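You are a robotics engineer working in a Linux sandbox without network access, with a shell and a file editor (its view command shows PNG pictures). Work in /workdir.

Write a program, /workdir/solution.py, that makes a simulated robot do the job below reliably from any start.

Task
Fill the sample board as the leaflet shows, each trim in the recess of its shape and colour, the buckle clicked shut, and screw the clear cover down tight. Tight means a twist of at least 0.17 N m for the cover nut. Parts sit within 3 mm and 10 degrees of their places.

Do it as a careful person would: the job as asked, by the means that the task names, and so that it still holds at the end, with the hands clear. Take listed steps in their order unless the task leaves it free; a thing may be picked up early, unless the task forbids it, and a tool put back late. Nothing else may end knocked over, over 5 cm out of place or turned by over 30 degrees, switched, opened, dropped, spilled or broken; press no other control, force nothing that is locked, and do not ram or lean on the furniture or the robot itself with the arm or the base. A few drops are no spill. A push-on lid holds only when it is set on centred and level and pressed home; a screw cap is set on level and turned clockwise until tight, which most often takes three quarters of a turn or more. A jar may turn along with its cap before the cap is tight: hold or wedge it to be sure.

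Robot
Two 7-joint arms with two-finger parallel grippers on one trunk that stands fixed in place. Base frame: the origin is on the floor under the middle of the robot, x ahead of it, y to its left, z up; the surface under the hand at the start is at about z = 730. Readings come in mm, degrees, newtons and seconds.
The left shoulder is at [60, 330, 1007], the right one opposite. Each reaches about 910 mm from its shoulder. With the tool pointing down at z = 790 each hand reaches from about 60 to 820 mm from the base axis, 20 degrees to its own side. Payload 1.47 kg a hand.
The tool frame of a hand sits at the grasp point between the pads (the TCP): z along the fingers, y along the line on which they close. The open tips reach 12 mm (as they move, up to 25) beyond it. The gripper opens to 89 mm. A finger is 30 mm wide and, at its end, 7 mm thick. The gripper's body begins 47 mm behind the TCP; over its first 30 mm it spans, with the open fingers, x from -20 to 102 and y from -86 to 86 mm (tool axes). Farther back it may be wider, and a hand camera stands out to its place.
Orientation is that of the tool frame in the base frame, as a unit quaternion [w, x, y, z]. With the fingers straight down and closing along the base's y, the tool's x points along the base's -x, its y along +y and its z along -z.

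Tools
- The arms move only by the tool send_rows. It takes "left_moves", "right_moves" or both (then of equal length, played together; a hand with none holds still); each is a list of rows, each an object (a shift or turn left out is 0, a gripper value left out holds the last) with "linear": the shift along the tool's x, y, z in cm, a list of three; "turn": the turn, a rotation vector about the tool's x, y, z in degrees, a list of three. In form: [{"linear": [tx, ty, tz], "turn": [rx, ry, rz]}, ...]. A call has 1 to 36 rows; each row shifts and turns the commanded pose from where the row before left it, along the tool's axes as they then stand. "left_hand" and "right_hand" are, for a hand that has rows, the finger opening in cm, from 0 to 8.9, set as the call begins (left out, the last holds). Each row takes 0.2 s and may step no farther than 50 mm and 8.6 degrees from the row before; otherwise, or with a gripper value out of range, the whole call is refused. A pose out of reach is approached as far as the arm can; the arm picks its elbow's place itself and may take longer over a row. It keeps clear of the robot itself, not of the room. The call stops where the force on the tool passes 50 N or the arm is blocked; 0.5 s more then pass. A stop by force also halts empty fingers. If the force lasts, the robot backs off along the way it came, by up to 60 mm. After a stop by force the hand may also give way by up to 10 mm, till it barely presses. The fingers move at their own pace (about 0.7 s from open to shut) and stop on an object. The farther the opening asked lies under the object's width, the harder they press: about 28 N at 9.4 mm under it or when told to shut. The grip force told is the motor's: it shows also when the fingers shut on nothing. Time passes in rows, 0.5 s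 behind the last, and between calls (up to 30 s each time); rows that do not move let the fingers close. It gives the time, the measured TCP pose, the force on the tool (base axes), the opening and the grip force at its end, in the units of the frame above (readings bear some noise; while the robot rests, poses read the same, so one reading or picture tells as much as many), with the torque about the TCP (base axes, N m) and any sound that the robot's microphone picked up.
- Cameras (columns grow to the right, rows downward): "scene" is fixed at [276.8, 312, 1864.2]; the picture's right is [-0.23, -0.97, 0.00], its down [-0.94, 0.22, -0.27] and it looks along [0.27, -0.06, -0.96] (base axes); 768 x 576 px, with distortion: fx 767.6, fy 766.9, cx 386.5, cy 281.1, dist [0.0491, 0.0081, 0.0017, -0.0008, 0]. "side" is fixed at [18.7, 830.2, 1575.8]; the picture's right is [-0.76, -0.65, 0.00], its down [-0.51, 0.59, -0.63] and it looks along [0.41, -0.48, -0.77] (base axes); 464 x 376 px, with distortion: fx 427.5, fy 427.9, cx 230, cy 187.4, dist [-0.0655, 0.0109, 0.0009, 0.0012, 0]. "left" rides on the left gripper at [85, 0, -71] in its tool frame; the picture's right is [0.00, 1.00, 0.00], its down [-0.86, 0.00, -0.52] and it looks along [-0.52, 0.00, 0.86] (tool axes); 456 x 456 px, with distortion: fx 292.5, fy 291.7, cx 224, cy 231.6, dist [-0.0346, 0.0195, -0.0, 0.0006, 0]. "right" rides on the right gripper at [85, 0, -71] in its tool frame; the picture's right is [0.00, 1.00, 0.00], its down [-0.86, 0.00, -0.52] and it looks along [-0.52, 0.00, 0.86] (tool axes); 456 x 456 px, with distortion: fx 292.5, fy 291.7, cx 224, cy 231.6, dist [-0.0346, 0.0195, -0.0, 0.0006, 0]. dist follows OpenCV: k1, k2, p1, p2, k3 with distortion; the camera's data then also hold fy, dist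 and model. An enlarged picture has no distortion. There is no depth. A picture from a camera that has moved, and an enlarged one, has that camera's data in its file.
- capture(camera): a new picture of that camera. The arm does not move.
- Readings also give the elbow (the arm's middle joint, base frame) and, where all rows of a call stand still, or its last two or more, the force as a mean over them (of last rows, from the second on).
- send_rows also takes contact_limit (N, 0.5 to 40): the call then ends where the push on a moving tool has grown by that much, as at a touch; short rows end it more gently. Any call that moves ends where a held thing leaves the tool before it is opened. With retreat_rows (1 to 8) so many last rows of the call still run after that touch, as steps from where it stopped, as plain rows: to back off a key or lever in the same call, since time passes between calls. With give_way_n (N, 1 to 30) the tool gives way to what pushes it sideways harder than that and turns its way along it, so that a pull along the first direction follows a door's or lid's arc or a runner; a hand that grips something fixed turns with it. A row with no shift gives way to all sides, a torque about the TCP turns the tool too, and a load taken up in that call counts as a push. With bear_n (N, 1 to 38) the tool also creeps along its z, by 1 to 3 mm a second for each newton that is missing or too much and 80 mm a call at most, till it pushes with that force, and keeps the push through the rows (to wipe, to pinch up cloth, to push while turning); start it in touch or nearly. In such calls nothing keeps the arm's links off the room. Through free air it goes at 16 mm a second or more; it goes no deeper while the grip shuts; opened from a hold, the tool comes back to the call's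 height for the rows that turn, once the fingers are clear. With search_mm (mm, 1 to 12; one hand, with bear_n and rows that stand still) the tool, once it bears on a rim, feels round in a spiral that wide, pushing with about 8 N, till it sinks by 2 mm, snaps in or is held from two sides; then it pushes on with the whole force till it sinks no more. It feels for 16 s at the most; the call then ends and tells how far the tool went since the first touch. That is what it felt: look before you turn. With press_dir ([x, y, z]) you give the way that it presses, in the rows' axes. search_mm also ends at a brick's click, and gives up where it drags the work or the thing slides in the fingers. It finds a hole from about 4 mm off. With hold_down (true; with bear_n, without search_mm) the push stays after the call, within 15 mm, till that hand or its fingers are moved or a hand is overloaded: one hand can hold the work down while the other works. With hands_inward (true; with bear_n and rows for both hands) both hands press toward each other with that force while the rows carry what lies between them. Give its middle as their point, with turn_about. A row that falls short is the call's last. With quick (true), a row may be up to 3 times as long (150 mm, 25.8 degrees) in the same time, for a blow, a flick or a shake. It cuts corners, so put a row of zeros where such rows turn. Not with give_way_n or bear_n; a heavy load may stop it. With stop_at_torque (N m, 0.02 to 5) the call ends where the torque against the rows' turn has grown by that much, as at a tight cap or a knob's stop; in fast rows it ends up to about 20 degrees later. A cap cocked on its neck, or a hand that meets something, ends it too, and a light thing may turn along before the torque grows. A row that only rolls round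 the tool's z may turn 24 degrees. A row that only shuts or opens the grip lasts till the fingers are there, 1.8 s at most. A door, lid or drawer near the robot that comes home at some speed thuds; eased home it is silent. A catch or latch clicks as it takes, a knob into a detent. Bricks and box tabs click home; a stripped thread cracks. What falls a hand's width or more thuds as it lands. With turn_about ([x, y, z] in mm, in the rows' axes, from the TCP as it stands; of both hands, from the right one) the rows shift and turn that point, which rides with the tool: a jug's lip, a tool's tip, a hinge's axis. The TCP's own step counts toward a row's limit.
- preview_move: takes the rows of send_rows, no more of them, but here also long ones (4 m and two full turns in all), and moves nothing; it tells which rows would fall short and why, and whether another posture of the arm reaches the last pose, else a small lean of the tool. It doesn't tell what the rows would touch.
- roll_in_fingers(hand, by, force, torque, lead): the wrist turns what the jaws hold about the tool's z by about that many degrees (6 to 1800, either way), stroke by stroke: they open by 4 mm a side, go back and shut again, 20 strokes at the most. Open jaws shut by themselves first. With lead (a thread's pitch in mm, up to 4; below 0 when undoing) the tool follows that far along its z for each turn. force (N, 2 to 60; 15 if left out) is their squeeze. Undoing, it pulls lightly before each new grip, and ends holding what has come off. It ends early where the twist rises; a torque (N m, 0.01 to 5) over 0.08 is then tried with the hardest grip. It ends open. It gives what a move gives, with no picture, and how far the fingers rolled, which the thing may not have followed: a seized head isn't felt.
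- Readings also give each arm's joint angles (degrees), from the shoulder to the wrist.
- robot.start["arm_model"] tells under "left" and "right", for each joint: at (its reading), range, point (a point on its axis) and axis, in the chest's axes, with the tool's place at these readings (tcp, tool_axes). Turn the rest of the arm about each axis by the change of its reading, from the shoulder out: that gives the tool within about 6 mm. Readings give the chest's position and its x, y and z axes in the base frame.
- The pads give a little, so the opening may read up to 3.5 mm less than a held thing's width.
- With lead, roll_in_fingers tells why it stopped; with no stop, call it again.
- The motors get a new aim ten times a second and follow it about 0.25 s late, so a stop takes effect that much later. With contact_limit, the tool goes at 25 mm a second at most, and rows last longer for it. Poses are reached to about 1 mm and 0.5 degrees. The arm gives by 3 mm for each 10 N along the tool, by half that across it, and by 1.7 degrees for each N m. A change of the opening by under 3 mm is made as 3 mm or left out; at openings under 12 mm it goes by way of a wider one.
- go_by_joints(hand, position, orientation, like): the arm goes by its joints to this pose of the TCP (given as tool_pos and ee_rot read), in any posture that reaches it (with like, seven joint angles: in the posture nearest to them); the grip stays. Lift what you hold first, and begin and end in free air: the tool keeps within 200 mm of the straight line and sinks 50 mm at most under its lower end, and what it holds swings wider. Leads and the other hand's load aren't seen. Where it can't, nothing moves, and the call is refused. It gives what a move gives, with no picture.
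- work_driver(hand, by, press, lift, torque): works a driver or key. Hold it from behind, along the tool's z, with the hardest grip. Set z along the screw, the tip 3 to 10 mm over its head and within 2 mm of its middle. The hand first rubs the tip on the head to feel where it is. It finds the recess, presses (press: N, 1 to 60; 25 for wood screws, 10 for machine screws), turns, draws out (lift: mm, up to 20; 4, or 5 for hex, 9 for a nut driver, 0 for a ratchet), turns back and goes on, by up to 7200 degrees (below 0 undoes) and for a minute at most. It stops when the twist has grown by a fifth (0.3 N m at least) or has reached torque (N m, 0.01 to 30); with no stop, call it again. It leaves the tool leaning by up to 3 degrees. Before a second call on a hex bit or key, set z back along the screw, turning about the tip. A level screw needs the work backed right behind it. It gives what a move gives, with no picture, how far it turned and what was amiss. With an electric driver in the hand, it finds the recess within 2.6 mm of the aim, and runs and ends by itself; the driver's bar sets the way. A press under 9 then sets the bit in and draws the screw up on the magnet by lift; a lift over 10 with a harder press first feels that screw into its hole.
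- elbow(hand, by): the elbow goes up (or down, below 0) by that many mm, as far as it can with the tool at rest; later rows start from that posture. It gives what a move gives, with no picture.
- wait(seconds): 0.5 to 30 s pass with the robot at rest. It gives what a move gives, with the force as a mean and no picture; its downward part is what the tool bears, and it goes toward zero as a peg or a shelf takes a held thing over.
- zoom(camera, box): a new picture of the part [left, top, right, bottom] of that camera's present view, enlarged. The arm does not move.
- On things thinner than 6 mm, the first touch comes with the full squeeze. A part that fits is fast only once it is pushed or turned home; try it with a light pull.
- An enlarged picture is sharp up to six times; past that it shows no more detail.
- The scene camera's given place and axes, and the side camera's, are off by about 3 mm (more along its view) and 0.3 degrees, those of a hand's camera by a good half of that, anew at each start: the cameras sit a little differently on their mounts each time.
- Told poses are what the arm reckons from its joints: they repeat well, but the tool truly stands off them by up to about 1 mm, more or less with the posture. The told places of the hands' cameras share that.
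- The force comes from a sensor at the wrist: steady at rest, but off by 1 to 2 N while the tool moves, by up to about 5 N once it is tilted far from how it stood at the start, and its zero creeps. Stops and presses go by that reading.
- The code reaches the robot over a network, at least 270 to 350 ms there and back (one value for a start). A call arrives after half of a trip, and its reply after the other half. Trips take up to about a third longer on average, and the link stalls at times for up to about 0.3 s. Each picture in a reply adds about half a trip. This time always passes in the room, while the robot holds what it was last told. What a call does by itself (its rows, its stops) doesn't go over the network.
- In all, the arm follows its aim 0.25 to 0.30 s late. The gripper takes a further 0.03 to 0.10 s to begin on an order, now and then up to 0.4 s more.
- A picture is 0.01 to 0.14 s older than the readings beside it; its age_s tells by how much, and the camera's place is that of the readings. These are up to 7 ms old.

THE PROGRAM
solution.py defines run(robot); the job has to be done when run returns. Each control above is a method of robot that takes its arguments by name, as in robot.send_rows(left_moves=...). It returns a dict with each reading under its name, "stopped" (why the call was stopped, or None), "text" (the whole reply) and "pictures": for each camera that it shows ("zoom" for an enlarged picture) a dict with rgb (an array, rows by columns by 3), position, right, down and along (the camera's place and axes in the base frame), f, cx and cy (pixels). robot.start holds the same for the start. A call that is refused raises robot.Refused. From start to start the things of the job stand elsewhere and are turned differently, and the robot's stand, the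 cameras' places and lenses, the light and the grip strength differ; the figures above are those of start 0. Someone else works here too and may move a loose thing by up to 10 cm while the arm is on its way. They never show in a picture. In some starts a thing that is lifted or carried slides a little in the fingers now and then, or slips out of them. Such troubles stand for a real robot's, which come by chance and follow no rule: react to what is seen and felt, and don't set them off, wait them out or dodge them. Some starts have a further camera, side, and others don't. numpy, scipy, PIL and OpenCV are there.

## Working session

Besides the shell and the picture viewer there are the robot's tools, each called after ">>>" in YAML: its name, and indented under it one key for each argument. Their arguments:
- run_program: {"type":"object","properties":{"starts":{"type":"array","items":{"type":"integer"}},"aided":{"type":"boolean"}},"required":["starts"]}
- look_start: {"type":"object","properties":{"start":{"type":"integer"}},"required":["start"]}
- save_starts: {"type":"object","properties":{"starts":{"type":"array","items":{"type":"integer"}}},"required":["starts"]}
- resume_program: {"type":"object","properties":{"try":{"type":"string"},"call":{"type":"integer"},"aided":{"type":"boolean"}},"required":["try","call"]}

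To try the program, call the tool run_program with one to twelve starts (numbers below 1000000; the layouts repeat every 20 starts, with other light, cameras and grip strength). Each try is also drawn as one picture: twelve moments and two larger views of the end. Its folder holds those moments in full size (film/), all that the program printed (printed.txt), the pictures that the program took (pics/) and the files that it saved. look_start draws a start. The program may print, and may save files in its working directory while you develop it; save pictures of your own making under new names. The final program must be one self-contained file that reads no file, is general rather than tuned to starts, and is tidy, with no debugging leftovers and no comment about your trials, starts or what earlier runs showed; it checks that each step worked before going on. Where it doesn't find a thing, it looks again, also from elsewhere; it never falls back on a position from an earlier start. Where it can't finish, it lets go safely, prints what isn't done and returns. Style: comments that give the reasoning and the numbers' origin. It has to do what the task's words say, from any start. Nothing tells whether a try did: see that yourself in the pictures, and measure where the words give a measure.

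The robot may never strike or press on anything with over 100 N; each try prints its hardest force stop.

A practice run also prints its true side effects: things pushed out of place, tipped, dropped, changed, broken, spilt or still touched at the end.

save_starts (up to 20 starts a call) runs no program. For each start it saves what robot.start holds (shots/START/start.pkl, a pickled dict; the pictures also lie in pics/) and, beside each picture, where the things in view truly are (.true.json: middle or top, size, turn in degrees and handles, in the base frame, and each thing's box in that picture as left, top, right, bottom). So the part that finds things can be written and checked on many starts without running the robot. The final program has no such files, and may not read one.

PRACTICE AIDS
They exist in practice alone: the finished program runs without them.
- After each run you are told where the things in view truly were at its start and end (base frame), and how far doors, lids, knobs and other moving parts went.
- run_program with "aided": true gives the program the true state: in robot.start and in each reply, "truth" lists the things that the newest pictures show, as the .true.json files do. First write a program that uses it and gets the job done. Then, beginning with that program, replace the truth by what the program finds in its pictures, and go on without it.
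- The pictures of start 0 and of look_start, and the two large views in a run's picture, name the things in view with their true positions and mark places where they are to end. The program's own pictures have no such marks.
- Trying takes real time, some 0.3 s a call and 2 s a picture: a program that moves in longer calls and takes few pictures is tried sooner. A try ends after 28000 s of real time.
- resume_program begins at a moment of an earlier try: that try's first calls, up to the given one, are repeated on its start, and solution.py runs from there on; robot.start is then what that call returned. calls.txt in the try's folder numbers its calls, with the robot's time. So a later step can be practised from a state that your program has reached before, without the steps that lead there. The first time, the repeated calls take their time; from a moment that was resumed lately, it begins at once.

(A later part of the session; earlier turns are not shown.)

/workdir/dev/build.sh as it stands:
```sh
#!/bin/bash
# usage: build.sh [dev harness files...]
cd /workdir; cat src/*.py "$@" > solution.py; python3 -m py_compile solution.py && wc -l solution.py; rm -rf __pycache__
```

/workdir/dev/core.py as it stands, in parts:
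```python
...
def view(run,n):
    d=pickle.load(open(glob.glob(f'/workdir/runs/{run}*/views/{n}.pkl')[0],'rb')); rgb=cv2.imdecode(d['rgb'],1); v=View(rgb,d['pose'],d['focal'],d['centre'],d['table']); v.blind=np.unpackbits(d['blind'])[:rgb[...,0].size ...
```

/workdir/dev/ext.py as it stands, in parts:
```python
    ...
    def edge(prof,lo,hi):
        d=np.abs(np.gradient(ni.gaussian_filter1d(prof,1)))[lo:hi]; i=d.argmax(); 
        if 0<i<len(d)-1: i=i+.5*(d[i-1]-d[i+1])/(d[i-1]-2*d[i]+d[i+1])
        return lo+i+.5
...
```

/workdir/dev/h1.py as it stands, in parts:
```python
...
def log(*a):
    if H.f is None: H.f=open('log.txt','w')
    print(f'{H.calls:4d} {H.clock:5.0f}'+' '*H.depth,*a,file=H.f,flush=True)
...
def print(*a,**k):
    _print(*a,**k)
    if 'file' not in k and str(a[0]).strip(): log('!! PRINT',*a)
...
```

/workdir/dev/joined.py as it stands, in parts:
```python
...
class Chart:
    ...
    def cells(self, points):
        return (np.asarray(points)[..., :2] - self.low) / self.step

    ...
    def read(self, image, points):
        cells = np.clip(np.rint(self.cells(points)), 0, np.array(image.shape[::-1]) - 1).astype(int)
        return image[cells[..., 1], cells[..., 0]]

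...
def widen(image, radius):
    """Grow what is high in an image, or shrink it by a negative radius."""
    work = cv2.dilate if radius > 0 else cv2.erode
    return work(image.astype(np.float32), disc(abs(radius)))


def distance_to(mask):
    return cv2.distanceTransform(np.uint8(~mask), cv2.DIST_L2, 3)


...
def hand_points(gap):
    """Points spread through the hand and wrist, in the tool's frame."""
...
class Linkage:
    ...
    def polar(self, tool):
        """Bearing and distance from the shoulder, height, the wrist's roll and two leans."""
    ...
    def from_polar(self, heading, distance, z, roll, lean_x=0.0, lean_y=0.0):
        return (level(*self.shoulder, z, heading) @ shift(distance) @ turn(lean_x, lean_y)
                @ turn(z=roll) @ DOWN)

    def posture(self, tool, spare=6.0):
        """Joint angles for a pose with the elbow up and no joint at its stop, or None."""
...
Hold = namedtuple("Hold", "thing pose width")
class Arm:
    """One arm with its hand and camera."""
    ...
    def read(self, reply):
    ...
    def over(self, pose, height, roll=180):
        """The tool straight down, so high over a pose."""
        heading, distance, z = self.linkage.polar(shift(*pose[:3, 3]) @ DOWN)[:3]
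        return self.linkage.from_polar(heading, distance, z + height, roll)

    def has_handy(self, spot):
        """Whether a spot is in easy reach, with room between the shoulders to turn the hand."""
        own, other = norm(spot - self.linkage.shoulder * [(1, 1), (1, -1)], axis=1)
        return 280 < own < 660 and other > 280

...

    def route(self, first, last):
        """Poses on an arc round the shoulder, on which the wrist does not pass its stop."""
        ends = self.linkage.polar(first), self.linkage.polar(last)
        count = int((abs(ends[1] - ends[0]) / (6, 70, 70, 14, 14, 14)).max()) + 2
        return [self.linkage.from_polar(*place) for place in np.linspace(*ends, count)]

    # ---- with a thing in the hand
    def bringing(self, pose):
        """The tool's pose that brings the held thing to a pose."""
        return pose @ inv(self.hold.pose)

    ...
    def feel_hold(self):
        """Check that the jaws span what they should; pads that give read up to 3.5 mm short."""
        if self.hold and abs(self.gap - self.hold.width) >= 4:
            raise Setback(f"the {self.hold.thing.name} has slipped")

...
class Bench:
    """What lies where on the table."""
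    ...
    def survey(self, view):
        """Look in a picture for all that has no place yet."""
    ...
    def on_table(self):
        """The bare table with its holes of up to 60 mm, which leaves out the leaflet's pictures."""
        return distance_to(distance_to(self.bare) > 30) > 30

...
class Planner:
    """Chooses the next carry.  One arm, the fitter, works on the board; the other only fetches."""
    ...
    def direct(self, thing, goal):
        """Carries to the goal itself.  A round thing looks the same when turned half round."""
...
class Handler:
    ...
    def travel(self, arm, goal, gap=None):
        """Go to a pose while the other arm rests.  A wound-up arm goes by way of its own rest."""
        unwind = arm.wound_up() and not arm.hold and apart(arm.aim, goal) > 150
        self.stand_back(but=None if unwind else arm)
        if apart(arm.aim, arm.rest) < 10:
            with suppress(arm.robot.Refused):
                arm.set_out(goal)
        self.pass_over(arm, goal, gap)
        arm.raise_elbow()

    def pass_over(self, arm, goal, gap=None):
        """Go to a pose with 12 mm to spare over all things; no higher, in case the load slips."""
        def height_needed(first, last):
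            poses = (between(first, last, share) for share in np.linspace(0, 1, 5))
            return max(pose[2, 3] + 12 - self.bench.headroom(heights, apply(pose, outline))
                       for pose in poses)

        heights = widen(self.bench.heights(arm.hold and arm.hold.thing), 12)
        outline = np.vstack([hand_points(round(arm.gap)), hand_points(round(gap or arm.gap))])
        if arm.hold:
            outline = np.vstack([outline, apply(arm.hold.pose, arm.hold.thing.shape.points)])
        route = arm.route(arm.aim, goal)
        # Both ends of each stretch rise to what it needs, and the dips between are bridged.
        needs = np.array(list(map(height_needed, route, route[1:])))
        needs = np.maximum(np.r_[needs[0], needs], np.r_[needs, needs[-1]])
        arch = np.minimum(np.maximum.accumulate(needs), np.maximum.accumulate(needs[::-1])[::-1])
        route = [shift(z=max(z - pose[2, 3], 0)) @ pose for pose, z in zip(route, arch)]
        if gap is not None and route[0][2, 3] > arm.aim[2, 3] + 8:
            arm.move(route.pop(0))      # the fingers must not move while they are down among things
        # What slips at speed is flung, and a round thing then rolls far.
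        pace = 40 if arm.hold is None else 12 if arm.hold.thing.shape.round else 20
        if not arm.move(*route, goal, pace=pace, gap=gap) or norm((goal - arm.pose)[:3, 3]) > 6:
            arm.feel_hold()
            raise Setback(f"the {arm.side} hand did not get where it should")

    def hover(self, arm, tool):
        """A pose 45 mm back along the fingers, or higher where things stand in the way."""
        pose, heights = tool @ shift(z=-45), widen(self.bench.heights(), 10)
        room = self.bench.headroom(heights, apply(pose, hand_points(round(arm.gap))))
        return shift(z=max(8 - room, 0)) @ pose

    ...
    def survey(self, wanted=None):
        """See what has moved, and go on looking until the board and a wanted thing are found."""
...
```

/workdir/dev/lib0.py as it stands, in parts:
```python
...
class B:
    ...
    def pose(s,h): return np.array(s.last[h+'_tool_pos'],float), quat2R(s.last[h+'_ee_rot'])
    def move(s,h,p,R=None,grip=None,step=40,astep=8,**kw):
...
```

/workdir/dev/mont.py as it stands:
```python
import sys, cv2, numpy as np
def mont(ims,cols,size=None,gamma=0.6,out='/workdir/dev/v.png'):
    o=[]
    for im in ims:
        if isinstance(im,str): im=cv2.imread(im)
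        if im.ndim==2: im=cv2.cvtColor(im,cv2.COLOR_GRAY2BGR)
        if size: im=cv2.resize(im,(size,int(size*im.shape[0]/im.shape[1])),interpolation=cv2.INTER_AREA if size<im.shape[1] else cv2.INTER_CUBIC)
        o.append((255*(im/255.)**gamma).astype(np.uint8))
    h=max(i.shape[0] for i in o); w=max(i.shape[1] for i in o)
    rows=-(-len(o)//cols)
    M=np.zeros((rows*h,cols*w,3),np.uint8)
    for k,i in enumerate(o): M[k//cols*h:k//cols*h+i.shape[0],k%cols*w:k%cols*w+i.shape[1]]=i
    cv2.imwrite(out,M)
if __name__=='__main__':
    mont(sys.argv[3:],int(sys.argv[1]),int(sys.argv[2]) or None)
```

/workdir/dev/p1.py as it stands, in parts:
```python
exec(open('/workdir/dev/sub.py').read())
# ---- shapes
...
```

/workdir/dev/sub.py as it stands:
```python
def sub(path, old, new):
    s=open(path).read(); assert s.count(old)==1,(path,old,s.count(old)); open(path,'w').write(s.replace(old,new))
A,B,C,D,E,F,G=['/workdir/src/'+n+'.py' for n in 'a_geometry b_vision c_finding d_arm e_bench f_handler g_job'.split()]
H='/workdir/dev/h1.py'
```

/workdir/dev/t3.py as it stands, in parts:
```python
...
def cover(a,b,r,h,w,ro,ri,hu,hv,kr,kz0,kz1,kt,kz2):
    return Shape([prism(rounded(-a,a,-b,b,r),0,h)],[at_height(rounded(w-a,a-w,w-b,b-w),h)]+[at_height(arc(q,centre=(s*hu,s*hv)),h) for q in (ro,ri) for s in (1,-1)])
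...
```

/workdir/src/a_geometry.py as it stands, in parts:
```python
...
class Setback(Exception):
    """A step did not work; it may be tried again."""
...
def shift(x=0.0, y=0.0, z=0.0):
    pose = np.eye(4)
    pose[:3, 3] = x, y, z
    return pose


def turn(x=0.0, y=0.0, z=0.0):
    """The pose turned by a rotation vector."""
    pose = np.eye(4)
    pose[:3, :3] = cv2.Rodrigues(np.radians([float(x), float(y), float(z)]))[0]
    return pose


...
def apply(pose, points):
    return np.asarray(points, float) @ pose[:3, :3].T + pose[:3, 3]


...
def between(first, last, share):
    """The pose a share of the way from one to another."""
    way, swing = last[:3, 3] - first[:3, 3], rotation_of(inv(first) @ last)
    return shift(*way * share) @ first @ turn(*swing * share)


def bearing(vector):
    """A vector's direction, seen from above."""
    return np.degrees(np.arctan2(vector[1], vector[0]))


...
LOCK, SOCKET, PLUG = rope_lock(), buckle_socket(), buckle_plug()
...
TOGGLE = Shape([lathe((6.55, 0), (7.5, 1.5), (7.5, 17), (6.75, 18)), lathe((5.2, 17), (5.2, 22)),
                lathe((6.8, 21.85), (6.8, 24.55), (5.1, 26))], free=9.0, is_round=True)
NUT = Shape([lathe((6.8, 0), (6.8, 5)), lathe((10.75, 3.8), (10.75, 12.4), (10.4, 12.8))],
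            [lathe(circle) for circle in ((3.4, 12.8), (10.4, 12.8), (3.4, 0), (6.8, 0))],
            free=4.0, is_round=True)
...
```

>>> resume_program:
  try: "034_start105"
  call: 87
  aided: true

```text
start 105: the program ran to its end; ended at 191 s after 9 calls; force stops 0; side effects: none; picture: runs/036_start105/film.png
truly, at the start (base frame, mm): sample rope lock middle [361.0, -44.0, 736.0], turned -135.0 degrees; sample rope lock middle [326.0, 63.0, 736.0], turned -172.0 degrees; sample rope lock middle [367.0, -134.0, 736.0], turned 176.0 degrees; sample rope lock middle [347.0, -328.0, 736.0], turned 75.0 degrees; sample rope lock middle [598.0, -341.0, 736.0], turned -168.0 degrees; narrow ladder buckle middle [476.0, -148.0, 753.0], turned -89.0 degrees; medium ladder buckle middle [477.0, -208.0, 753.0], turned -89.0 degrees; wide ladder buckle middle [476.0, -73.0, 753.0], turned -89.0 degrees; narrow strap ring middle [541.0, -62.0, 752.0], turned -89.0 degrees; medium strap ring middle [542.0, -207.0, 752.0], turned -89.0 degrees; wide strap ring middle [541.0, -132.0, 752.0], turned -89.0 degrees; barrel toggle middle [672.0, 177.0, 743.0], turned 80.0 degrees; barrel toggle middle [678.0, 98.0, 743.0], turned 117.0 degrees; barrel toggle middle [679.0, -237.0, 743.0], turned 79.0 degrees; buckle socket middle [334.0, -211.0, 737.0], turned 1.0 degrees; board cover middle [486.0, 461.0, 743.0], turned -15.0 degrees
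truly, at the end (base frame, mm): sample rope lock middle [361.0, -44.0, 736.0], turned -135.0 degrees; sample rope lock middle [326.0, 63.0, 736.0], turned -172.0 degrees; sample rope lock middle [367.0, -134.0, 736.0], turned 176.0 degrees; sample rope lock middle [400.0, -280.0, 736.0], turned 118.0 degrees; sample rope lock middle [589.0, 51.0, 748.0], turned -89.0 degrees; narrow ladder buckle middle [476.0, -148.0, 753.0], turned -89.0 degrees; medium ladder buckle middle [477.0, -208.0, 753.0], turned -89.0 degrees; wide ladder buckle middle [476.0, -73.0, 753.0], turned -89.0 degrees; narrow strap ring middle [541.0, -62.0, 752.0], turned -89.0 degrees; medium strap ring middle [542.0, -207.0, 752.0], turned -89.0 degrees; wide strap ring middle [541.0, -132.0, 752.0], turned -89.0 degrees; barrel toggle middle [672.0, 177.0, 743.0], turned 80.0 degrees; barrel toggle middle [678.0, 98.0, 743.0], turned 117.0 degrees; barrel toggle middle [679.0, -237.0, 743.0], turned 79.0 degrees; buckle socket middle [334.0, -211.0, 737.0], turned 1.0 degrees; board cover middle [486.0, 461.0, 743.0], turned -15.0 degrees
stopped in row 11 (left hand): the held thing left the tool; the commanded pose is now the measured one [([453.8, -223.7, 798.8], 5.7, [0.001, 0.9, -0.437, 0.0]), ([173.0, -639.9, 1049.8], 44.1, [0.0, 0.819, -0.574, 0.002])]
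[([400.0, -280.0, 736.0], 118.0, 180), ([334.0, -211.0, 737.0], 1.0, 90)]
[([400.0, -280.0, 736.0], 118.0, 180), ([334.0, -211.0, 737.0], 1.0, 90)]
[([400.0, -280.0, 736.0], 118.0, 180), ([334.0, -211.0, 737.0], 1.0, 90)]
[([400.0, -280.0, 736.0], 118.0, 180), ([334.0, -211.0, 737.0], 1.0, 90)]
[([400.0, -280.0, 736.0], 118.0, 180), ([334.0, -211.0, 737.0], 1.0, 90)]
[([400.0, -280.0, 736.0], 118.0, 180), ([334.0, -211.0, 737.0], 1.0, 90)]
[([400.0, -280.0, 736.0], 118.0, 180), ([334.0, -211.0, 737.0], 1.0, 90)]
[([400.0, -280.0, 736.0], 118.0, 180), ([334.0, -211.0, 737.0], 1.0, 90)]
[([400.0, -280.0, 736.0], 118.0, 180), ([334.0, -211.0, 737.0], 1.0, 90)]
```

>>> resume_program:
  try: "034_start109"
  call: 367
  aided: true

```text
start 109: the program ran to its end; ended at 773 s after 9 calls; force stops 0; side effects: none; picture: runs/037_start109/film.png
truly, at the start (base frame, mm): sample rope lock middle [238.0, 138.0, 736.0], turned -117.0 degrees; sample rope lock middle [325.0, 40.0, 736.0], turned 23.0 degrees; sample rope lock middle [228.0, 33.0, 736.0], turned -139.0 degrees; sample rope lock middle [238.0, -171.0, 736.0], turned -9.0 degrees; sample rope lock middle [418.0, -244.0, 736.0], turned -71.0 degrees; narrow ladder buckle middle [397.0, -44.0, 753.0], turned -91.0 degrees; medium ladder buckle middle [397.0, -104.0, 753.0], turned -91.0 degrees; wide ladder buckle middle [398.0, 31.0, 753.0], turned -91.0 degrees; narrow strap ring middle [463.0, 40.0, 752.0], turned -91.0 degrees; medium strap ring middle [462.0, -105.0, 752.0], turned -91.0 degrees; wide strap ring middle [463.0, -30.0, 752.0], turned -91.0 degrees; barrel toggle middle [296.0, -177.0, 743.0], turned -114.0 degrees; barrel toggle middle [519.0, -197.0,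 743.0], turned -3.0 degrees; barrel toggle middle [521.0, 62.0, 755.0], turned 161.0 degrees; buckle socket middle [230.0, -65.0, 737.0], turned -20.0 degrees; board cover middle [377.0, 620.0, 743.0], turned 61.0 degrees
truly, at the end (base frame, mm): sample rope lock middle [489.0, 350.0, 748.0], turned -90.0 degrees; sample rope lock middle [488.0, 300.0, 748.0], turned -90.0 degrees; sample rope lock middle [489.0, 250.0, 748.0], turned -90.0 degrees; sample rope lock middle [489.0, 201.0, 748.0], turned -90.0 degrees; sample rope lock middle [488.0, 150.0, 748.0], turned -91.0 degrees; narrow ladder buckle middle [427.0, 367.0, 746.0], turned -90.0 degrees; medium ladder buckle middle [428.0, 330.0, 746.0], turned -90.0 degrees; wide ladder buckle middle [427.0, 283.0, 746.0], turned -90.0 degrees; narrow strap ring middle [427.0, 229.0, 745.0], turned -90.0 degrees; medium strap ring middle [426.0, 188.0, 745.0], turned -90.0 degrees; wide strap ring middle [427.0, 139.0, 745.0], turned -90.0 degrees; barrel toggle middle [176.0, 11.0, 53.0], turned -128.0 degrees; barrel toggle middle [357.0, 316.0, 755.0], turned 89.0 degrees; barrel toggle middle [358.0, 278.0, 755.0], turned 91.0 degrees; buckle socket middle [357.0, 209.0, 749.0], turned 0.0 degrees; board cover middle [377.0, 620.0, 743.0], turned 61.0 degrees
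stopped in row 20 (left hand): the held thing left the tool; the commanded pose is now the measured one [([398.8, -22.1, 794.5], 0.0, [0.001, 0.95, -0.312, 0.003]), ([173.1, -639.6, 1050.3], 35.8, [0.0, 0.818, -0.575, 0.0])]
[([243.0, -58.0, 738.0], -165.0, 90), ([357.0, 209.0, 749.0], 0.0, 90)]
[([190.0, -72.0, 738.0], -165.0, 90), ([357.0, 209.0, 749.0], 0.0, 90)]
[([202.0, -77.0, 174.0], -46.0, 131), ([357.0, 209.0, 749.0], 0.0, 90)]
[([176.0, 11.0, 53.0], -128.0, 90), ([357.0, 209.0, 749.0], 0.0, 90)]
[([176.0, 11.0, 53.0], -128.0, 90), ([357.0, 209.0, 749.0], 0.0, 90)]
[([176.0, 11.0, 53.0], -128.0, 90), ([357.0, 209.0, 749.0], 0.0, 90)]
[([176.0, 11.0, 53.0], -128.0, 90), ([357.0, 209.0, 749.0], 0.0, 90)]
[([176.0, 11.0, 53.0], -128.0, 90), ([357.0, 209.0, 749.0], 0.0, 90)]
[([176.0, 11.0, 53.0], -128.0, 90), ([357.0, 209.0, 749.0], 0.0, 90)]
```

```bash
cd /workdir && dev/build.sh && md5sum solution.py
```

```text
2354 solution.py
ff9f322a9d034ff5915cfb8d5e4508e8  solution.py
```

```bash
cd /workdir && cat dev/sl.py; ls runs | sed 's/_.*//' | uniq -c | tr '\n' ';'; python3 dev/sl.py 020 022 023 024 025 026 027 028 029 030 031 032 033 2>&1 | grep -v cover\ \  | sed -E 's/_start/_/; s/  +/ /g' | awk '{k=($0~/toggle/)?"T":($0~/nut/)?"N":"F"; print k,$0}' | sort -s -k1,1 | cut -c1-130
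```

```text
import glob,re,sys,numpy as np
num=lambda s:np.array([float(x) for x in re.search(r'\[([^\]]*)\]',s).group(1).split()])
for f in sorted(sum((glob.glob(f'runs/{p}*/log.txt') for p in sys.argv[1:]),[])):
    L=open(f).read().splitlines(); took=None; loc=None
    for i,l in enumerate(L):
        if ' locate ' in l and 'SETBACK' not in l: loc=num(l)
        if re.search(r' take .* (left|right) ',l): took=l
        if 'emptied' in l and re.search(r', (0\.\d|1\.\d)\)',l) and not any('DROP' in x for x in L[i-6:i]):
            name=re.search(r"\('([^']*)'",l).group(1); g=[x for x in L[i-4:i] if '!! goal' in x]; at=num(g[0].split(' at ')[1]) if g else None
            row=[re.search(r'row (\d+)',x).group(1) for x in L[i-6:i] if 'left the tool' in x]
            nx=next((x for x in L[i:] if f'locate {name}' in x and 'SETB' not in x),None)
            print(f[5:16],name[:14].ljust(14),'row',*row,'dt',int(l.split()[1])-int(took.split()[1]),'gone',None if at is None else round(np.linalg.norm((at-loc)[:2])),'at',None if at is None else at.round(),'->',nx and ((num(nx)-(0 if at is None else at*(1,1,0))).round().tolist(),re.search(r'tilt (\S+)',nx).group(1)))
      1 002;      1 003;      1 004;      1 005;      3 007;      1 008;      1 009;      1 010;      1 011;      1 012;      1 013;      1 014;      1 015;      1 016;      1 017;     10 018;      1 019;      1 020;      1 021;      1 022;      8 023;      8 024;     12 025;      3 026;      3 027;     12 028;      1 029;      1 030;     10 031;     12 032;     12 033;     12 034;      1 035;      1 036;      1 037;F 026_51 yellow rope lo row 13 dt 5 gone 245 at [473. 137. 66.] -> ([-38.0, -30.0, 16.0], '0.0')
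F 027_51 white rope loc row 21 dt 7 gone 257 at [467. 156. 65.] -> ([-23.0, -11.0, 16.0], '0.0')
F 027_51 buckle socket row 5 dt 3 gone 40 at [286. -23. 87.] -> None
F 027_53 38 mm ladder b row 11 dt 4 gone 292 at [471. 304. 56.] -> ([-24.0, -68.0, 15.0], '0.0')
F 027_56 20 mm ladder b row dt 2 gone None at None -> ([444.0, -55.0, 0.0], '0.0')
F 028_60 red rope lock row 17 dt 6 gone 259 at [554. 260. 64.] -> ([-28.0, -50.0, 15.0], '0.0')
F 028_60 red rope lock row 8 dt 4 gone 154 at [589. 351. 58.] -> ([-20.0, 6.0, 15.0], '0.0')
F 028_64 25 mm strap ri row dt 2 gone None at None -> ([629.0, -112.0, 16.0], '15.0')
F 028_66 blue rope lock row 7 dt 4 gone 120 at [ 457. -259. 55.] -> ([18.0, -20.0, 1.0], '0.0')
F 028_66 white rope loc row 21 dt 7 gone 277 at [553. 140. 65.] -> ([-7.0, -13.0, 15.0], '0.0')
F 028_67 green rope loc row 7 dt 3 gone 164 at [567. -47. 68.] -> ([-73.0, -9.0, 0.0], '0.0')
F 028_67 25 mm ladder b row 1 dt 2 gone None at None -> ([527.0, -107.0, 16.0], '19.5')
F 028_67 white rope loc row 6 dt 3 gone 42 at [431. -10. 51.] -> ([-37.0, -5.0, 1.0], '0.0')
F 028_68 buckle plug row 8 dt 5 gone 199 at [420. -41. 58.] -> ([49.0, -70.0, 18.0], '21.2')
F 028_71 red rope lock row 16 dt 6 gone 139 at [424. 24. 64.] -> ([-15.0, -42.0, 20.0], '90.4')
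F 031_61 white rope loc row 25 dt 8 gone 322 at [470. 202. 64.] -> ([-20.0, -31.0, 15.0], '0.0')
F 031_74 blue rope lock row 13 dt 5 gone 168 at [ 476. -100. 67.] -> ([-16.0, -14.0, 19.0], '0.0')
F 032_82 blue rope lock row 18 dt 5 gone 243 at [467. 90. 93.] -> ([24.0, -8.0, 10.0], '26.7')
F 032_84 green rope loc row 29 dt 8 gone 251 at [596. 154. 65.] -> ([-32.0, -22.0, 15.0], '9.8')
F 032_85 green rope loc row 19 dt 6 gone 283 at [ 527. -109. 68.] -> ([-4.0, -1.0, 21.0], '25.5')
F 032_89 green rope loc row 22 dt 7 gone 189 at [384. -50. 67.] -> ([-21.0, -0.0, 8.0], '27.1')
F 032_91 red rope lock row 35 dt 9 gone 313 at [487. 192. 65.] -> ([-21.0, -1.0, 16.0], '0.0')
F 033_80 38 mm strap ri row 5 dt 4 gone 61 at [565. 69. 64.] -> ([-5.0, -27.0, 18.0], '17.4')
F 033_80 38 mm strap ri row 1 dt 8 gone None at None -> ([414.0, 28.0, 1.0], '0.0')
F 033_92 blue rope lock row 10 dt 4 gone 80 at [ 441. -246. 46.] -> ([26.0, -14.0, 0.0], '0.0')
F 033_93 yellow rope lo row 5 dt 3 gone 56 at [430. 140. 63.] -> ([-28.0, -24.0, -0.0], '0.0')
F 033_93 white rope loc row 8 dt 4 gone 113 at [412. -66. 67.] -> ([-17.0, -29.0, 1.0], '0.0')
F 033_94 white rope loc row 30 dt 8 gone 486 at [552. 80. 94.] -> ([-44.0, -19.0, 19.0], '15.7')
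F 033_94 white rope loc row 19 dt 6 gone 254 at [504. 145. 63.] -> ([-19.0, -27.0, 16.0], '0.0')
F 033_94 white rope loc row dt 9 gone None at None -> ([535.0, 250.0, 14.0], '0.0')
F 033_97 blue rope lock row 21 dt 7 gone 182 at [552. 38. 68.] -> ([-18.0, -6.0, 10.0], '32.4')
F 033_98 red rope lock row 11 dt 5 gone 147 at [367. 136. 80.] -> ([-36.0, -56.0, -1.0], '0.0')
N 028_60 far cover nut row 3 dt 3 gone 18 at [388. 271. 86.] -> ([-5.0, 5.0, 1.0], '0.0')
N 031_64 far cover nut row 8 dt 4 gone 37 at [418. 201. 86.] -> ([-21.0, 6.0, 0.0], '2.4')
N 031_74 near cover nut row 8 dt 4 gone 67 at [399. -56. 78.] -> ([-36.0, -36.0, 12.0], '180.0')
N 031_79 near cover nut row 8 dt 4 gone 52 at [324. 60. 84.] -> ([-41.0, -29.0, 12.0], '180.0')
N 032_85 near cover nut row 6 dt 4 gone 33 at [356. 155. 66.] -> ([-12.0, -20.0, 0.0], '2.2')
N 032_87 far cover nut row 10 dt 5 gone 79 at [423. 141. 85.] -> ([20.0, -25.0, 13.0], '180.0')
N 032_91 near cover nut row 10 dt 5 gone 74 at [313. -51. 85.] -> ([35.0, -19.0, 13.0], '180.0')
N 033_10 near cover nut row 7 dt 4 gone 49 at [272. 64. 69.] -> ([-23.0, 22.0, 13.0], '180.0')
N 033_94 near cover nut row 5 dt 3 gone 3 at [332. 14. 86.] -> ([-2.0, 29.0, 13.0], '180.0')
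T 027_56 purple toggle row 2 dt 11 gone 282 at [506. 320. 63.] -> None
T 028_61 orange toggle row 16 dt 6 gone 337 at [374. 177. 83.] -> ([-11.0, 19.0, 22.0], '90.0')
T 028_61 orange toggle row 6 dt 4 gone 158 at [333. 146. 87.] -> ([-112.0, 63.0, 8.0], '90.0')
T 028_64 purple toggle row 10 dt 4 gone 84 at [442. 149. 62.] -> ([-25.0, -20.0, 8.0], '90.0')
T 028_64 purple toggle row 14 dt 5 gone 117 at [464. 210. 70.] -> None
T 028_66 pink toggle row 16 dt 6 gone 97 at [466. -35. 61.] -> ([-4.0, -35.0, 7.0], '90.0')
T 028_66 pink toggle row 29 dt 8 gone 181 at [335. 59. 45.] -> ([5.0, -6.0, -0.0], '0.0')
T 031_79 orange toggle row 20 dt 6 gone 178 at [369. 203. 72.] -> ([-59.0, 30.0, 8.0], '90.0')
T 032_80 orange toggle row 18 dt 14 gone 512 at [484. 363. 85.] -> ([-1.0, -31.0, 23.0], '90.0')
T 032_85 orange toggle row 7 dt 4 gone 46 at [630. 195. 70.] -> ([18.0, -6.0, -0.0], '0.0')
T 033_92 purple toggle row 18 dt 5 gone 174 at [473. -74. 64.] -> ([-143.0, -14.0, 7.0], '90.0')
T 033_94 pink toggle row 24 dt 8 gone 105 at [ 328. -201. 46.] -> ([27.0, -0.0, 9.0], '90.0')
T 033_97 purple toggle row 21 dt 6 gone 199 at [517. 38. 60.] -> ([-8.0, -27.0, 8.0], '90.0')
T 033_98 purple toggle row dt 8 gone None at None -> ([246.0, 89.0, -0.0], '0.0')
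```

```bash
cd /workdir && grep -n "\.route(\|pass_over(" src/*.py && cat > /tmp/p.py <<'E'
exec(open('/workdir/dev/sub.py').read())
sub(D,'''    def route(self, first, last):
        """Poses on an arc round the shoulder, on which the wrist does not pass its stop."""
        ends = self.linkage.polar(first), self.linkage.polar(last)
        count = int((abs(ends[1] - ends[0]) / (6, 70, 70, 14, 14, 14)).max()) + 2
        return [self.linkage.from_polar(*place) for place in np.linspace(*ends, count)]
''','''    def route(self, goal, step, aside=0.0):
        """Poses on or beside an arc round the shoulder, on which the wrist keeps off its stop."""
        first, last = self.linkage.polar(self.aim), self.linkage.polar(goal)
        in_mm = np.array([np.radians(first[1] + last[1]) / 2, 1])   # for bearing and distance
        way = (last - first)[:2] * in_mm
        count = int(max(norm(way) / step, *abs(last - first) / (6, 70, 70, 14, 14, 14))) + 2
        places = np.linspace(first, last, count)
        places[:, :2] += aside * turn(z=bearing(way))[:2, 1] / in_mm
        return [self.linkage.from_polar(*place) for place in places]
''')
s=open(F).read()
a,b=s.index('    def pass_over('),s.index('    def hover(')
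s=s[:a]+'''    def pass_over(self, arm, goal, gap=None, low=False):
        """Go to a pose over all that is in the way."""
        passage = Passage(self.bench, arm, gap or arm.gap)
        route = passage.low_route(goal) if low else passage.high_route(goal)
        if gap is not None and route[0][2, 3] > arm.aim[2, 3] + 8:
            arm.move(route.pop(0))      # the fingers must not move while they are down among things
        # What slips at speed is flung, and a round thing then rolls far.
        pace = 40 if arm.hold is None else 12 if arm.hold.thing.shape.round else 23
        if not arm.move(*route, goal, pace=pace, gap=gap) or norm((goal - arm.pose)[:3, 3]) > 6:
            arm.feel_hold()
            raise Setback(f"the {arm.side} hand did not get where it should")

'''+s[b:]
open(F,'w').write(s)
sub(F,'''        self.pass_over(arm, goal, gap)
''','''        self.pass_over(arm, goal, gap, low=bool(arm.hold) and arm.hold.thing in self.bench.parts)
''')
open(E,'a').write('''

def cheapest_lanes(costs):
    """A lane for each station, from the middle one back to it, changing by three at the most.

    The costs come by station and lane.  Lanes lie half as far apart as stations.
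    """
    lanes = np.arange(costs.shape[1])
    middle, changes = len(lanes) // 2, abs(lanes[:, None] - lanes)
    lengths = np.where(changes <= 3, np.hypot(1, changes / 2), np.inf)
    totals, ways = np.where(lanes == middle, 0, np.inf), lanes[:, None]
    for before, after in zip(costs, costs[1:]):
        onward = totals + lengths * np.maximum(before, after[:, None])
        totals, ways = onward.min(1), np.c_[ways[onward.argmin(1)], lanes]
    return ways[middle]


class Passage:
    """Finds a hand's way across the bench, keeping 12 mm beside all that it does not pass over."""

    def __init__(self, bench, arm, gap):
        self.bench, self.arm = bench, arm
        self.ground = bench.heights(arm.hold and arm.hold.thing)
        self.heights = widen(self.ground, 12)
        self.load = [apply(arm.hold.pose, arm.hold.thing.shape.points)] if arm.hold else []
        self.outline = np.vstack([hand_points(round(arm.gap)), hand_points(round(gap)), *self.load])

    def headroom(self, tool):
        return self.bench.headroom(self.heights, apply(tool, self.outline))

    def profile(self, route):
        """For each pose, the tool's least height on the stretches before and behind it."""
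        def least_height(first, last):
            poses = (between(first, last, share) for share in np.linspace(0, 1, 5))
            return max(pose[2, 3] - self.headroom(pose) for pose in poses)

        heights = list(map(least_height, route, route[1:]))
        return np.maximum(heights[:1] + heights, heights + heights[-1:])

    def high_route(self, goal):
        """The direct way, raised where it has under 12 mm to spare, with the dips bridged."""
        route = self.arm.route(goal, 70)
        needs = self.profile(route) + 12
        arch = np.minimum(np.maximum.accumulate(needs), np.maximum.accumulate(needs[::-1])[::-1])
        return [shift(z=max(z - pose[2, 3], 0)) @ pose for pose, z in zip(route, arch)]

    def low_route(self, goal, spare=8.0):
        """The way on which a part would fall least: close over the ground, round rack and posts.

        From a height or off an edge it would turn over or roll, perhaps off the table.
        """
        def risk(tool, aside):
            spot, load = tool[:2, 3], apply(tool, *self.load)
            # A detour stays in easy reach and 80 mm from the table's edge.
            if aside and not (arm.has_handy(spot) and chart.read(inland, spot) > 80):
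                return np.inf
            foot = load[:, 2].min() - self.headroom(tool) + spare
            return (foot - chart.read(self.ground, load).min()) ** 2

        arm, chart, inland = self.arm, self.bench.chart, distance_to(~self.bench.on_table())
        lanes = {aside: arm.route(goal, 22, aside) for aside in range(-132, 133, 11)}
        risks = np.transpose([[risk(tool, aside) for tool in lanes[aside]] for aside in lanes])
        route = [poses[lane] for poses, lane in zip(zip(*lanes.values()), cheapest_lanes(risks))]
        needs = self.profile(route) + spare
        needs[[0, -1]] = np.maximum(needs[[0, -1]], (arm.aim[2, 3], goal[2, 3]))
        # The arm lags and rounds off corners, so it climbs and sinks on ramps of 30 degrees.
        stations = np.arange(len(route))
        ramps = (needs - 12 * abs(stations[:, None] - stations)).max(1)
        return [shift(z=z - pose[2, 3]) @ pose for pose, z in zip(route, ramps)]
''')
E
python3 /tmp/p.py; cat > dev/k2.py <<'E'
exec(open('/workdir/dev/core.py').read())
import re
class R: start=pickle.load(open('/workdir/shots/0/start.pkl','rb')); Refused=Exception
arms=[Arm(R,s) for s in ('left','right')]; arm=arms[0]
stats={}; ims=[]; tt=[]
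for s in map(int,sys.argv[1:]):
    r=f'032_start{s}' if s<92 else f'033_start{s}'
    n=[int(l.split()[-1]) for l in open(f'runs/{r}/log.txt') if re.match(r' *\d+ +\d+ survey ',l)][1]
    o=view(r,n); b=Bench(); b.survey(o)
    pic=cv2.cvtColor(np.uint8(np.clip(b.heights()*4+30*b.on_table(),0,255)),cv2.COLOR_GRAY2BGR)
    for t in b.trims+b.nuts:
        if t.pose is None: continue
        if t in b.nuts: b.cover.pose=b.board@b.cover.seat
        c=next(Planner(b,*arms).direct(t,b.board@t.seat),None)
        if c:
            arm.aim=shift(z=15)@c.grasp.tool; arm.gap=c.grasp.width; arm.hold=Hold(t,inv(c.grasp.tool)@t.pose,c.grasp.width)
            goal=shift(z=32 if t in b.nuts else 18)@arm.bringing(c.goal); P=Passage(b,arm,arm.gap)
            t0=time.time(); low=P.low_route(goal); tt.append(time.time()-t0)
            for name,route,pace in (('high',P.high_route(goal),20),('low',low,23)):
                rows=[]; arm.send=lambda p,**k: rows.extend(p) or True
                arm.move(*route,goal,pace=12 if t.shape.round else pace)
                loads=[apply(p,P.load[0]) for p in rows]; g=[b.chart.read(P.ground,l) for l in loads]
                fall=np.array([l[:,2].min()-x.min() for l,x in zip(loads,g)]); edge=np.array([np.ptp(b.chart.read(b.floors,l))>5 for l in loads])
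                bad=sum(arm.linkage.posture(p) is None for p in rows[::3])
                stats.setdefault(('T' if t.shape is TOGGLE else 'N' if t.shape is NUT else 'F',name),[]).append((len(rows),(fall>20).sum(),(fall>30).sum(),(fall>38).sum(),edge.sum(),min(map(P.headroom,rows)),bad))
                if name=='low' and (t.shape.round or t.shape is LOCK): cv2.polylines(pic,[np.int32(b.chart.cells(np.array([p[:2,3] for p in rows])))],False,(0,0,255) if t.shape is TOGGLE else (0,255,255) if t.shape is NUT else (0,255,0),2)
            arm.hold=None
        t.pose=b.board@t.seat; t.placed=True
    ims.append(cv2.resize(np.ascontiguousarray(pic[330:1230,:720].transpose(1,0,2)[::-1,::-1]),(500,400),interpolation=cv2.INTER_AREA))
print('rows >20 >30 >38 edge minroom bad',max(tt))
for k in sorted(stats): print(k,len(stats[k]),np.mean(stats[k],0),np.min(stats[k],0)[5])
cv2.imwrite('dev/v.png',np.vstack([np.hstack(ims[k:k+3]) for k in (0,3)]))
E
python3 dev/k2.py 80 85 89 92 93 98
```

```text
src/f_handler.py:29:                    self.pass_over(arm, arm.rest)
src/f_handler.py:41:        self.pass_over(arm, goal, gap)
src/f_handler.py:44:    def pass_over(self, arm, goal, gap=None):
src/f_handler.py:55:        route = arm.route(arm.aim, goal)
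src/f_handler.py:259:                    self.pass_over(arm, shift(z=20) @ arm.bringing(pose))
rows >20 >30 >38 edge minroom bad 0.1874244213104248
('F', 'high') 66 [24.41 19.88  9.06  4.86  9.15  9.68  0.  ] 0.49999999955570473
('F', 'low') 66 [27.02  8.44  2.44  0.44  6.92  7.63  0.  ] 6.899999597830028
('N', 'high') 10 [31.4  25.7  19.9  14.5   8.3  10.75  0.  ] -5.740000000222004
('N', 'low') 10 [38.6  16.5  11.3   7.1   8.9   6.53  0.  ] -6.7400000002893705
('T', 'high') 14 [47.64 33.43 16.36  2.86  6.29  8.    0.  ] -0.024993896484375
('T', 'low') 14 [53.57  7.5   0.71  0.    3.29  6.    0.  ] 0.9926666672480806
```

View /workdir/dev/v.png

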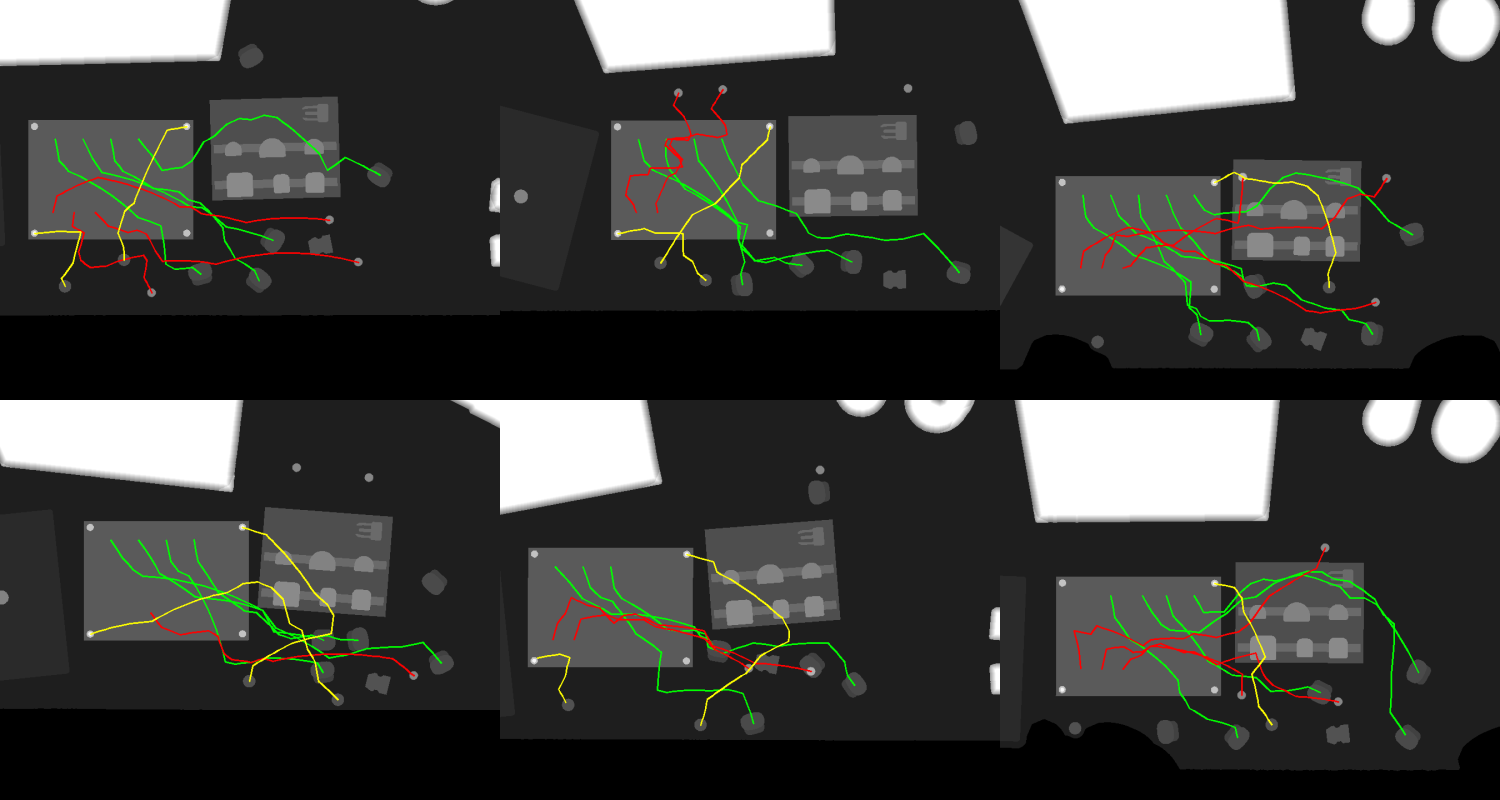

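```bash
cd /workdir && ls src dev && wc -l src/* && cat dev/build.sh && diff -r src dev/src_033
```

```text
dev:
ba.npy
ba.py
build.sh
c1.py
c2.py
c3.py
c4.py
c5.py
c6.py
c7.py
c8.py
col.py
core.py
d1.py
d2.py
d3.py
d4.py
d5.py
d6.py
d7.py
d8.py
d9.py
dims.py
dims2.py
e1.py
e2.py
e3.py
e4.py
e_buckle.py
e_cover.py
ev.sh
ext.py
f1.py
f2.py
f3.py
f4.py
f5.py
f6.py
f7.py
fake.py
fing.npy
fing.py
fing2.py
fing3.py
g1.py
g2.py
g3.py
g4.py
g5.py
g6.py
g7.py
g8.py
g9.py
geo.py
h0.py
h1.py
i1.py
i2.py
i3.py
j1.py
j2.py
j3.py
j4.py
j5.py
j6.py
j7.py
joined.py
k.py
k1.py
k2.py
l2.sh
lg.sh
lib0.py
m0.png
m1.png
m2.png
m3.png
m4.png
mont.py
orthos.npy
p1.py
p2.py
p3.py
p4.py
p5.py
p6.py
p7.py
parts.py
rec.py
see.py
sl.py
solution_034.py
src_025
src_028
src_031
src_032
src_033
src_pre_tidy
su.sh
sub.py
t1.py
t2.py
t3.py
tog.pkl
tr.py
v.png
v1.png
vw.py

src:
a_geometry.py
b_vision.py
c_finding.py
d_arm.py
e_bench.py
f_handler.py
g_job.py
   292 src/a_geometry.py
   196 src/b_vision.py
   378 src/c_finding.py
   386 src/d_arm.py
   509 src/e_bench.py
   263 src/f_handler.py
   390 src/g_job.py
  2414 total
#!/bin/bash
# usage: build.sh [dev harness files...]
cd /workdir; cat src/*.py "$@" > solution.py; python3 -m py_compile solution.py && wc -l solution.py; rm -rf __pycache__
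diff -r src/d_arm.py dev/src_033/d_arm.py
324,332c324,328
<     def route(self, goal, step, aside=0.0):
<         """Poses on or beside an arc round the shoulder, on which the wrist keeps off its stop."""
<         first, last = self.linkage.polar(self.aim), self.linkage.polar(goal)
<         in_mm = np.array([np.radians(first[1] + last[1]) / 2, 1])   # for bearing and distance
<         way = (last - first)[:2] * in_mm
<         count = int(max(norm(way) / step, *abs(last - first) / (6, 70, 70, 14, 14, 14))) + 2
<         places = np.linspace(first, last, count)
<         places[:, :2] += aside * turn(z=bearing(way))[:2, 1] / in_mm
<         return [self.linkage.from_polar(*place) for place in places]
---
>     def route(self, first, last):
>         """Poses on an arc round the shoulder, on which the wrist does not pass its stop."""
>         ends = self.linkage.polar(first), self.linkage.polar(last)
>         count = int((abs(ends[1] - ends[0]) / (6, 70, 70, 14, 14, 14)).max()) + 2
>         return [self.linkage.from_polar(*place) for place in np.linspace(*ends, count)]
diff -r src/e_bench.py dev/src_033/e_bench.py
441,509d440
< 
< 
< def cheapest_lanes(costs):
<     """A lane for each station, from the middle one back to it, changing by three at the most.
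< 
<     The costs come by station and lane.  Lanes lie half as far apart as stations.
<     """
<     lanes = np.arange(costs.shape[1])
<     middle, changes = len(lanes) // 2, abs(lanes[:, None] - lanes)
<     lengths = np.where(changes <= 3, np.hypot(1, changes / 2), np.inf)
<     totals, ways = np.where(lanes == middle, 0, np.inf), lanes[:, None]
<     for before, after in zip(costs, costs[1:]):
<         onward = totals + lengths * np.maximum(before, after[:, None])
<         totals, ways = onward.min(1), np.c_[ways[onward.argmin(1)], lanes]
<     return ways[middle]
< 
< 
< class Passage:
<     """Finds a hand's way across the bench, keeping 12 mm beside all that it does not pass over."""
< 
<     def __init__(self, bench, arm, gap):
<         self.bench, self.arm = bench, arm
<         self.ground = bench.heights(arm.hold and arm.hold.thing)
<         self.heights = widen(self.ground, 12)
<         self.load = [apply(arm.hold.pose, arm.hold.thing.shape.points)] if arm.hold else []
<         self.outline = np.vstack([hand_points(round(arm.gap)), hand_points(round(gap)), *self.load])
< 
<     def headroom(self, tool):
<         return self.bench.headroom(self.heights, apply(tool, self.outline))
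< 
<     def profile(self, route):
<         """For each pose, the tool's least height on the stretches before and behind it."""
<         def least_height(first, last):
<             poses = (between(first, last, share) for share in np.linspace(0, 1, 5))
<             return max(pose[2, 3] - self.headroom(pose) for pose in poses)
< 
<         heights = list(map(least_height, route, route[1:]))
<         return np.maximum(heights[:1] + heights, heights + heights[-1:])
< 
<     def high_route(self, goal):
<         """The direct way, raised where it has under 12 mm to spare, with the dips bridged."""
<         route = self.arm.route(goal, 70)
<         needs = self.profile(route) + 12
<         arch = np.minimum(np.maximum.accumulate(needs), np.maximum.accumulate(needs[::-1])[::-1])
<         return [shift(z=max(z - pose[2, 3], 0)) @ pose for pose, z in zip(route, arch)]
< 
<     def low_route(self, goal, spare=8.0):
<         """The way on which a part would fall least: close over the ground, round rack and posts.
< 
<         From a height or off an edge it would turn over or roll, perhaps off the table.
<         """
<         def risk(tool, aside):
<             spot, load = tool[:2, 3], apply(tool, *self.load)
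<             # A detour stays in easy reach and 80 mm from the table's edge.
<             if aside and not (arm.has_handy(spot) and chart.read(inland, spot) > 80):
<                 return np.inf
<             foot = load[:, 2].min() - self.headroom(tool) + spare
<             return (foot - chart.read(self.ground, load).min()) ** 2
< 
<         arm, chart, inland = self.arm, self.bench.chart, distance_to(~self.bench.on_table())
<         lanes = {aside: arm.route(goal, 22, aside) for aside in range(-132, 133, 11)}
<         risks = np.transpose([[risk(tool, aside) for tool in lanes[aside]] for aside in lanes])
<         route = [poses[lane] for poses, lane in zip(zip(*lanes.values()), cheapest_lanes(risks))]
<         needs = self.profile(route) + spare
<         needs[[0, -1]] = np.maximum(needs[[0, -1]], (arm.aim[2, 3], goal[2, 3]))
<         # The arm lags and rounds off corners, so it climbs and sinks on ramps of 30 degrees.
<         stations = np.arange(len(route))
<         ramps = (needs - 12 * abs(stations[:, None] - stations)).max(1)
<         return [shift(z=z - pose[2, 3]) @ pose for pose, z in zip(route, ramps)]
diff -r src/f_handler.py dev/src_033/f_handler.py
41c41
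<         self.pass_over(arm, goal, gap, low=bool(arm.hold) and arm.hold.thing in self.bench.parts)
---
>         self.pass_over(arm, goal, gap)
44,47c44,60
<     def pass_over(self, arm, goal, gap=None, low=False):
<         """Go to a pose over all that is in the way."""
<         passage = Passage(self.bench, arm, gap or arm.gap)
<         route = passage.low_route(goal) if low else passage.high_route(goal)
---
>     def pass_over(self, arm, goal, gap=None):
>         """Go to a pose with 12 mm to spare over all things; no higher, in case the load slips."""
>         def height_needed(first, last):
>             poses = (between(first, last, share) for share in np.linspace(0, 1, 5))
>             return max(pose[2, 3] + 12 - self.bench.headroom(heights, apply(pose, outline))
>                        for pose in poses)
> 
>         heights = widen(self.bench.heights(arm.hold and arm.hold.thing), 12)
>         outline = np.vstack([hand_points(round(arm.gap)), hand_points(round(gap or arm.gap))])
>         if arm.hold:
>             outline = np.vstack([outline, apply(arm.hold.pose, arm.hold.thing.shape.points)])
>         route = arm.route(arm.aim, goal)
>         # Both ends of each stretch rise to what it needs, and the dips between are bridged.
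>         needs = np.array(list(map(height_needed, route, route[1:])))
>         needs = np.maximum(np.r_[needs[0], needs], np.r_[needs, needs[-1]])
>         arch = np.minimum(np.maximum.accumulate(needs), np.maximum.accumulate(needs[::-1])[::-1])
>         route = [shift(z=max(z - pose[2, 3], 0)) @ pose for pose, z in zip(route, arch)]
51c64
<         pace = 40 if arm.hold is None else 12 if arm.hold.thing.shape.round else 23
---
>         pace = 40 if arm.hold is None else 12 if arm.hold.thing.shape.round else 20
```

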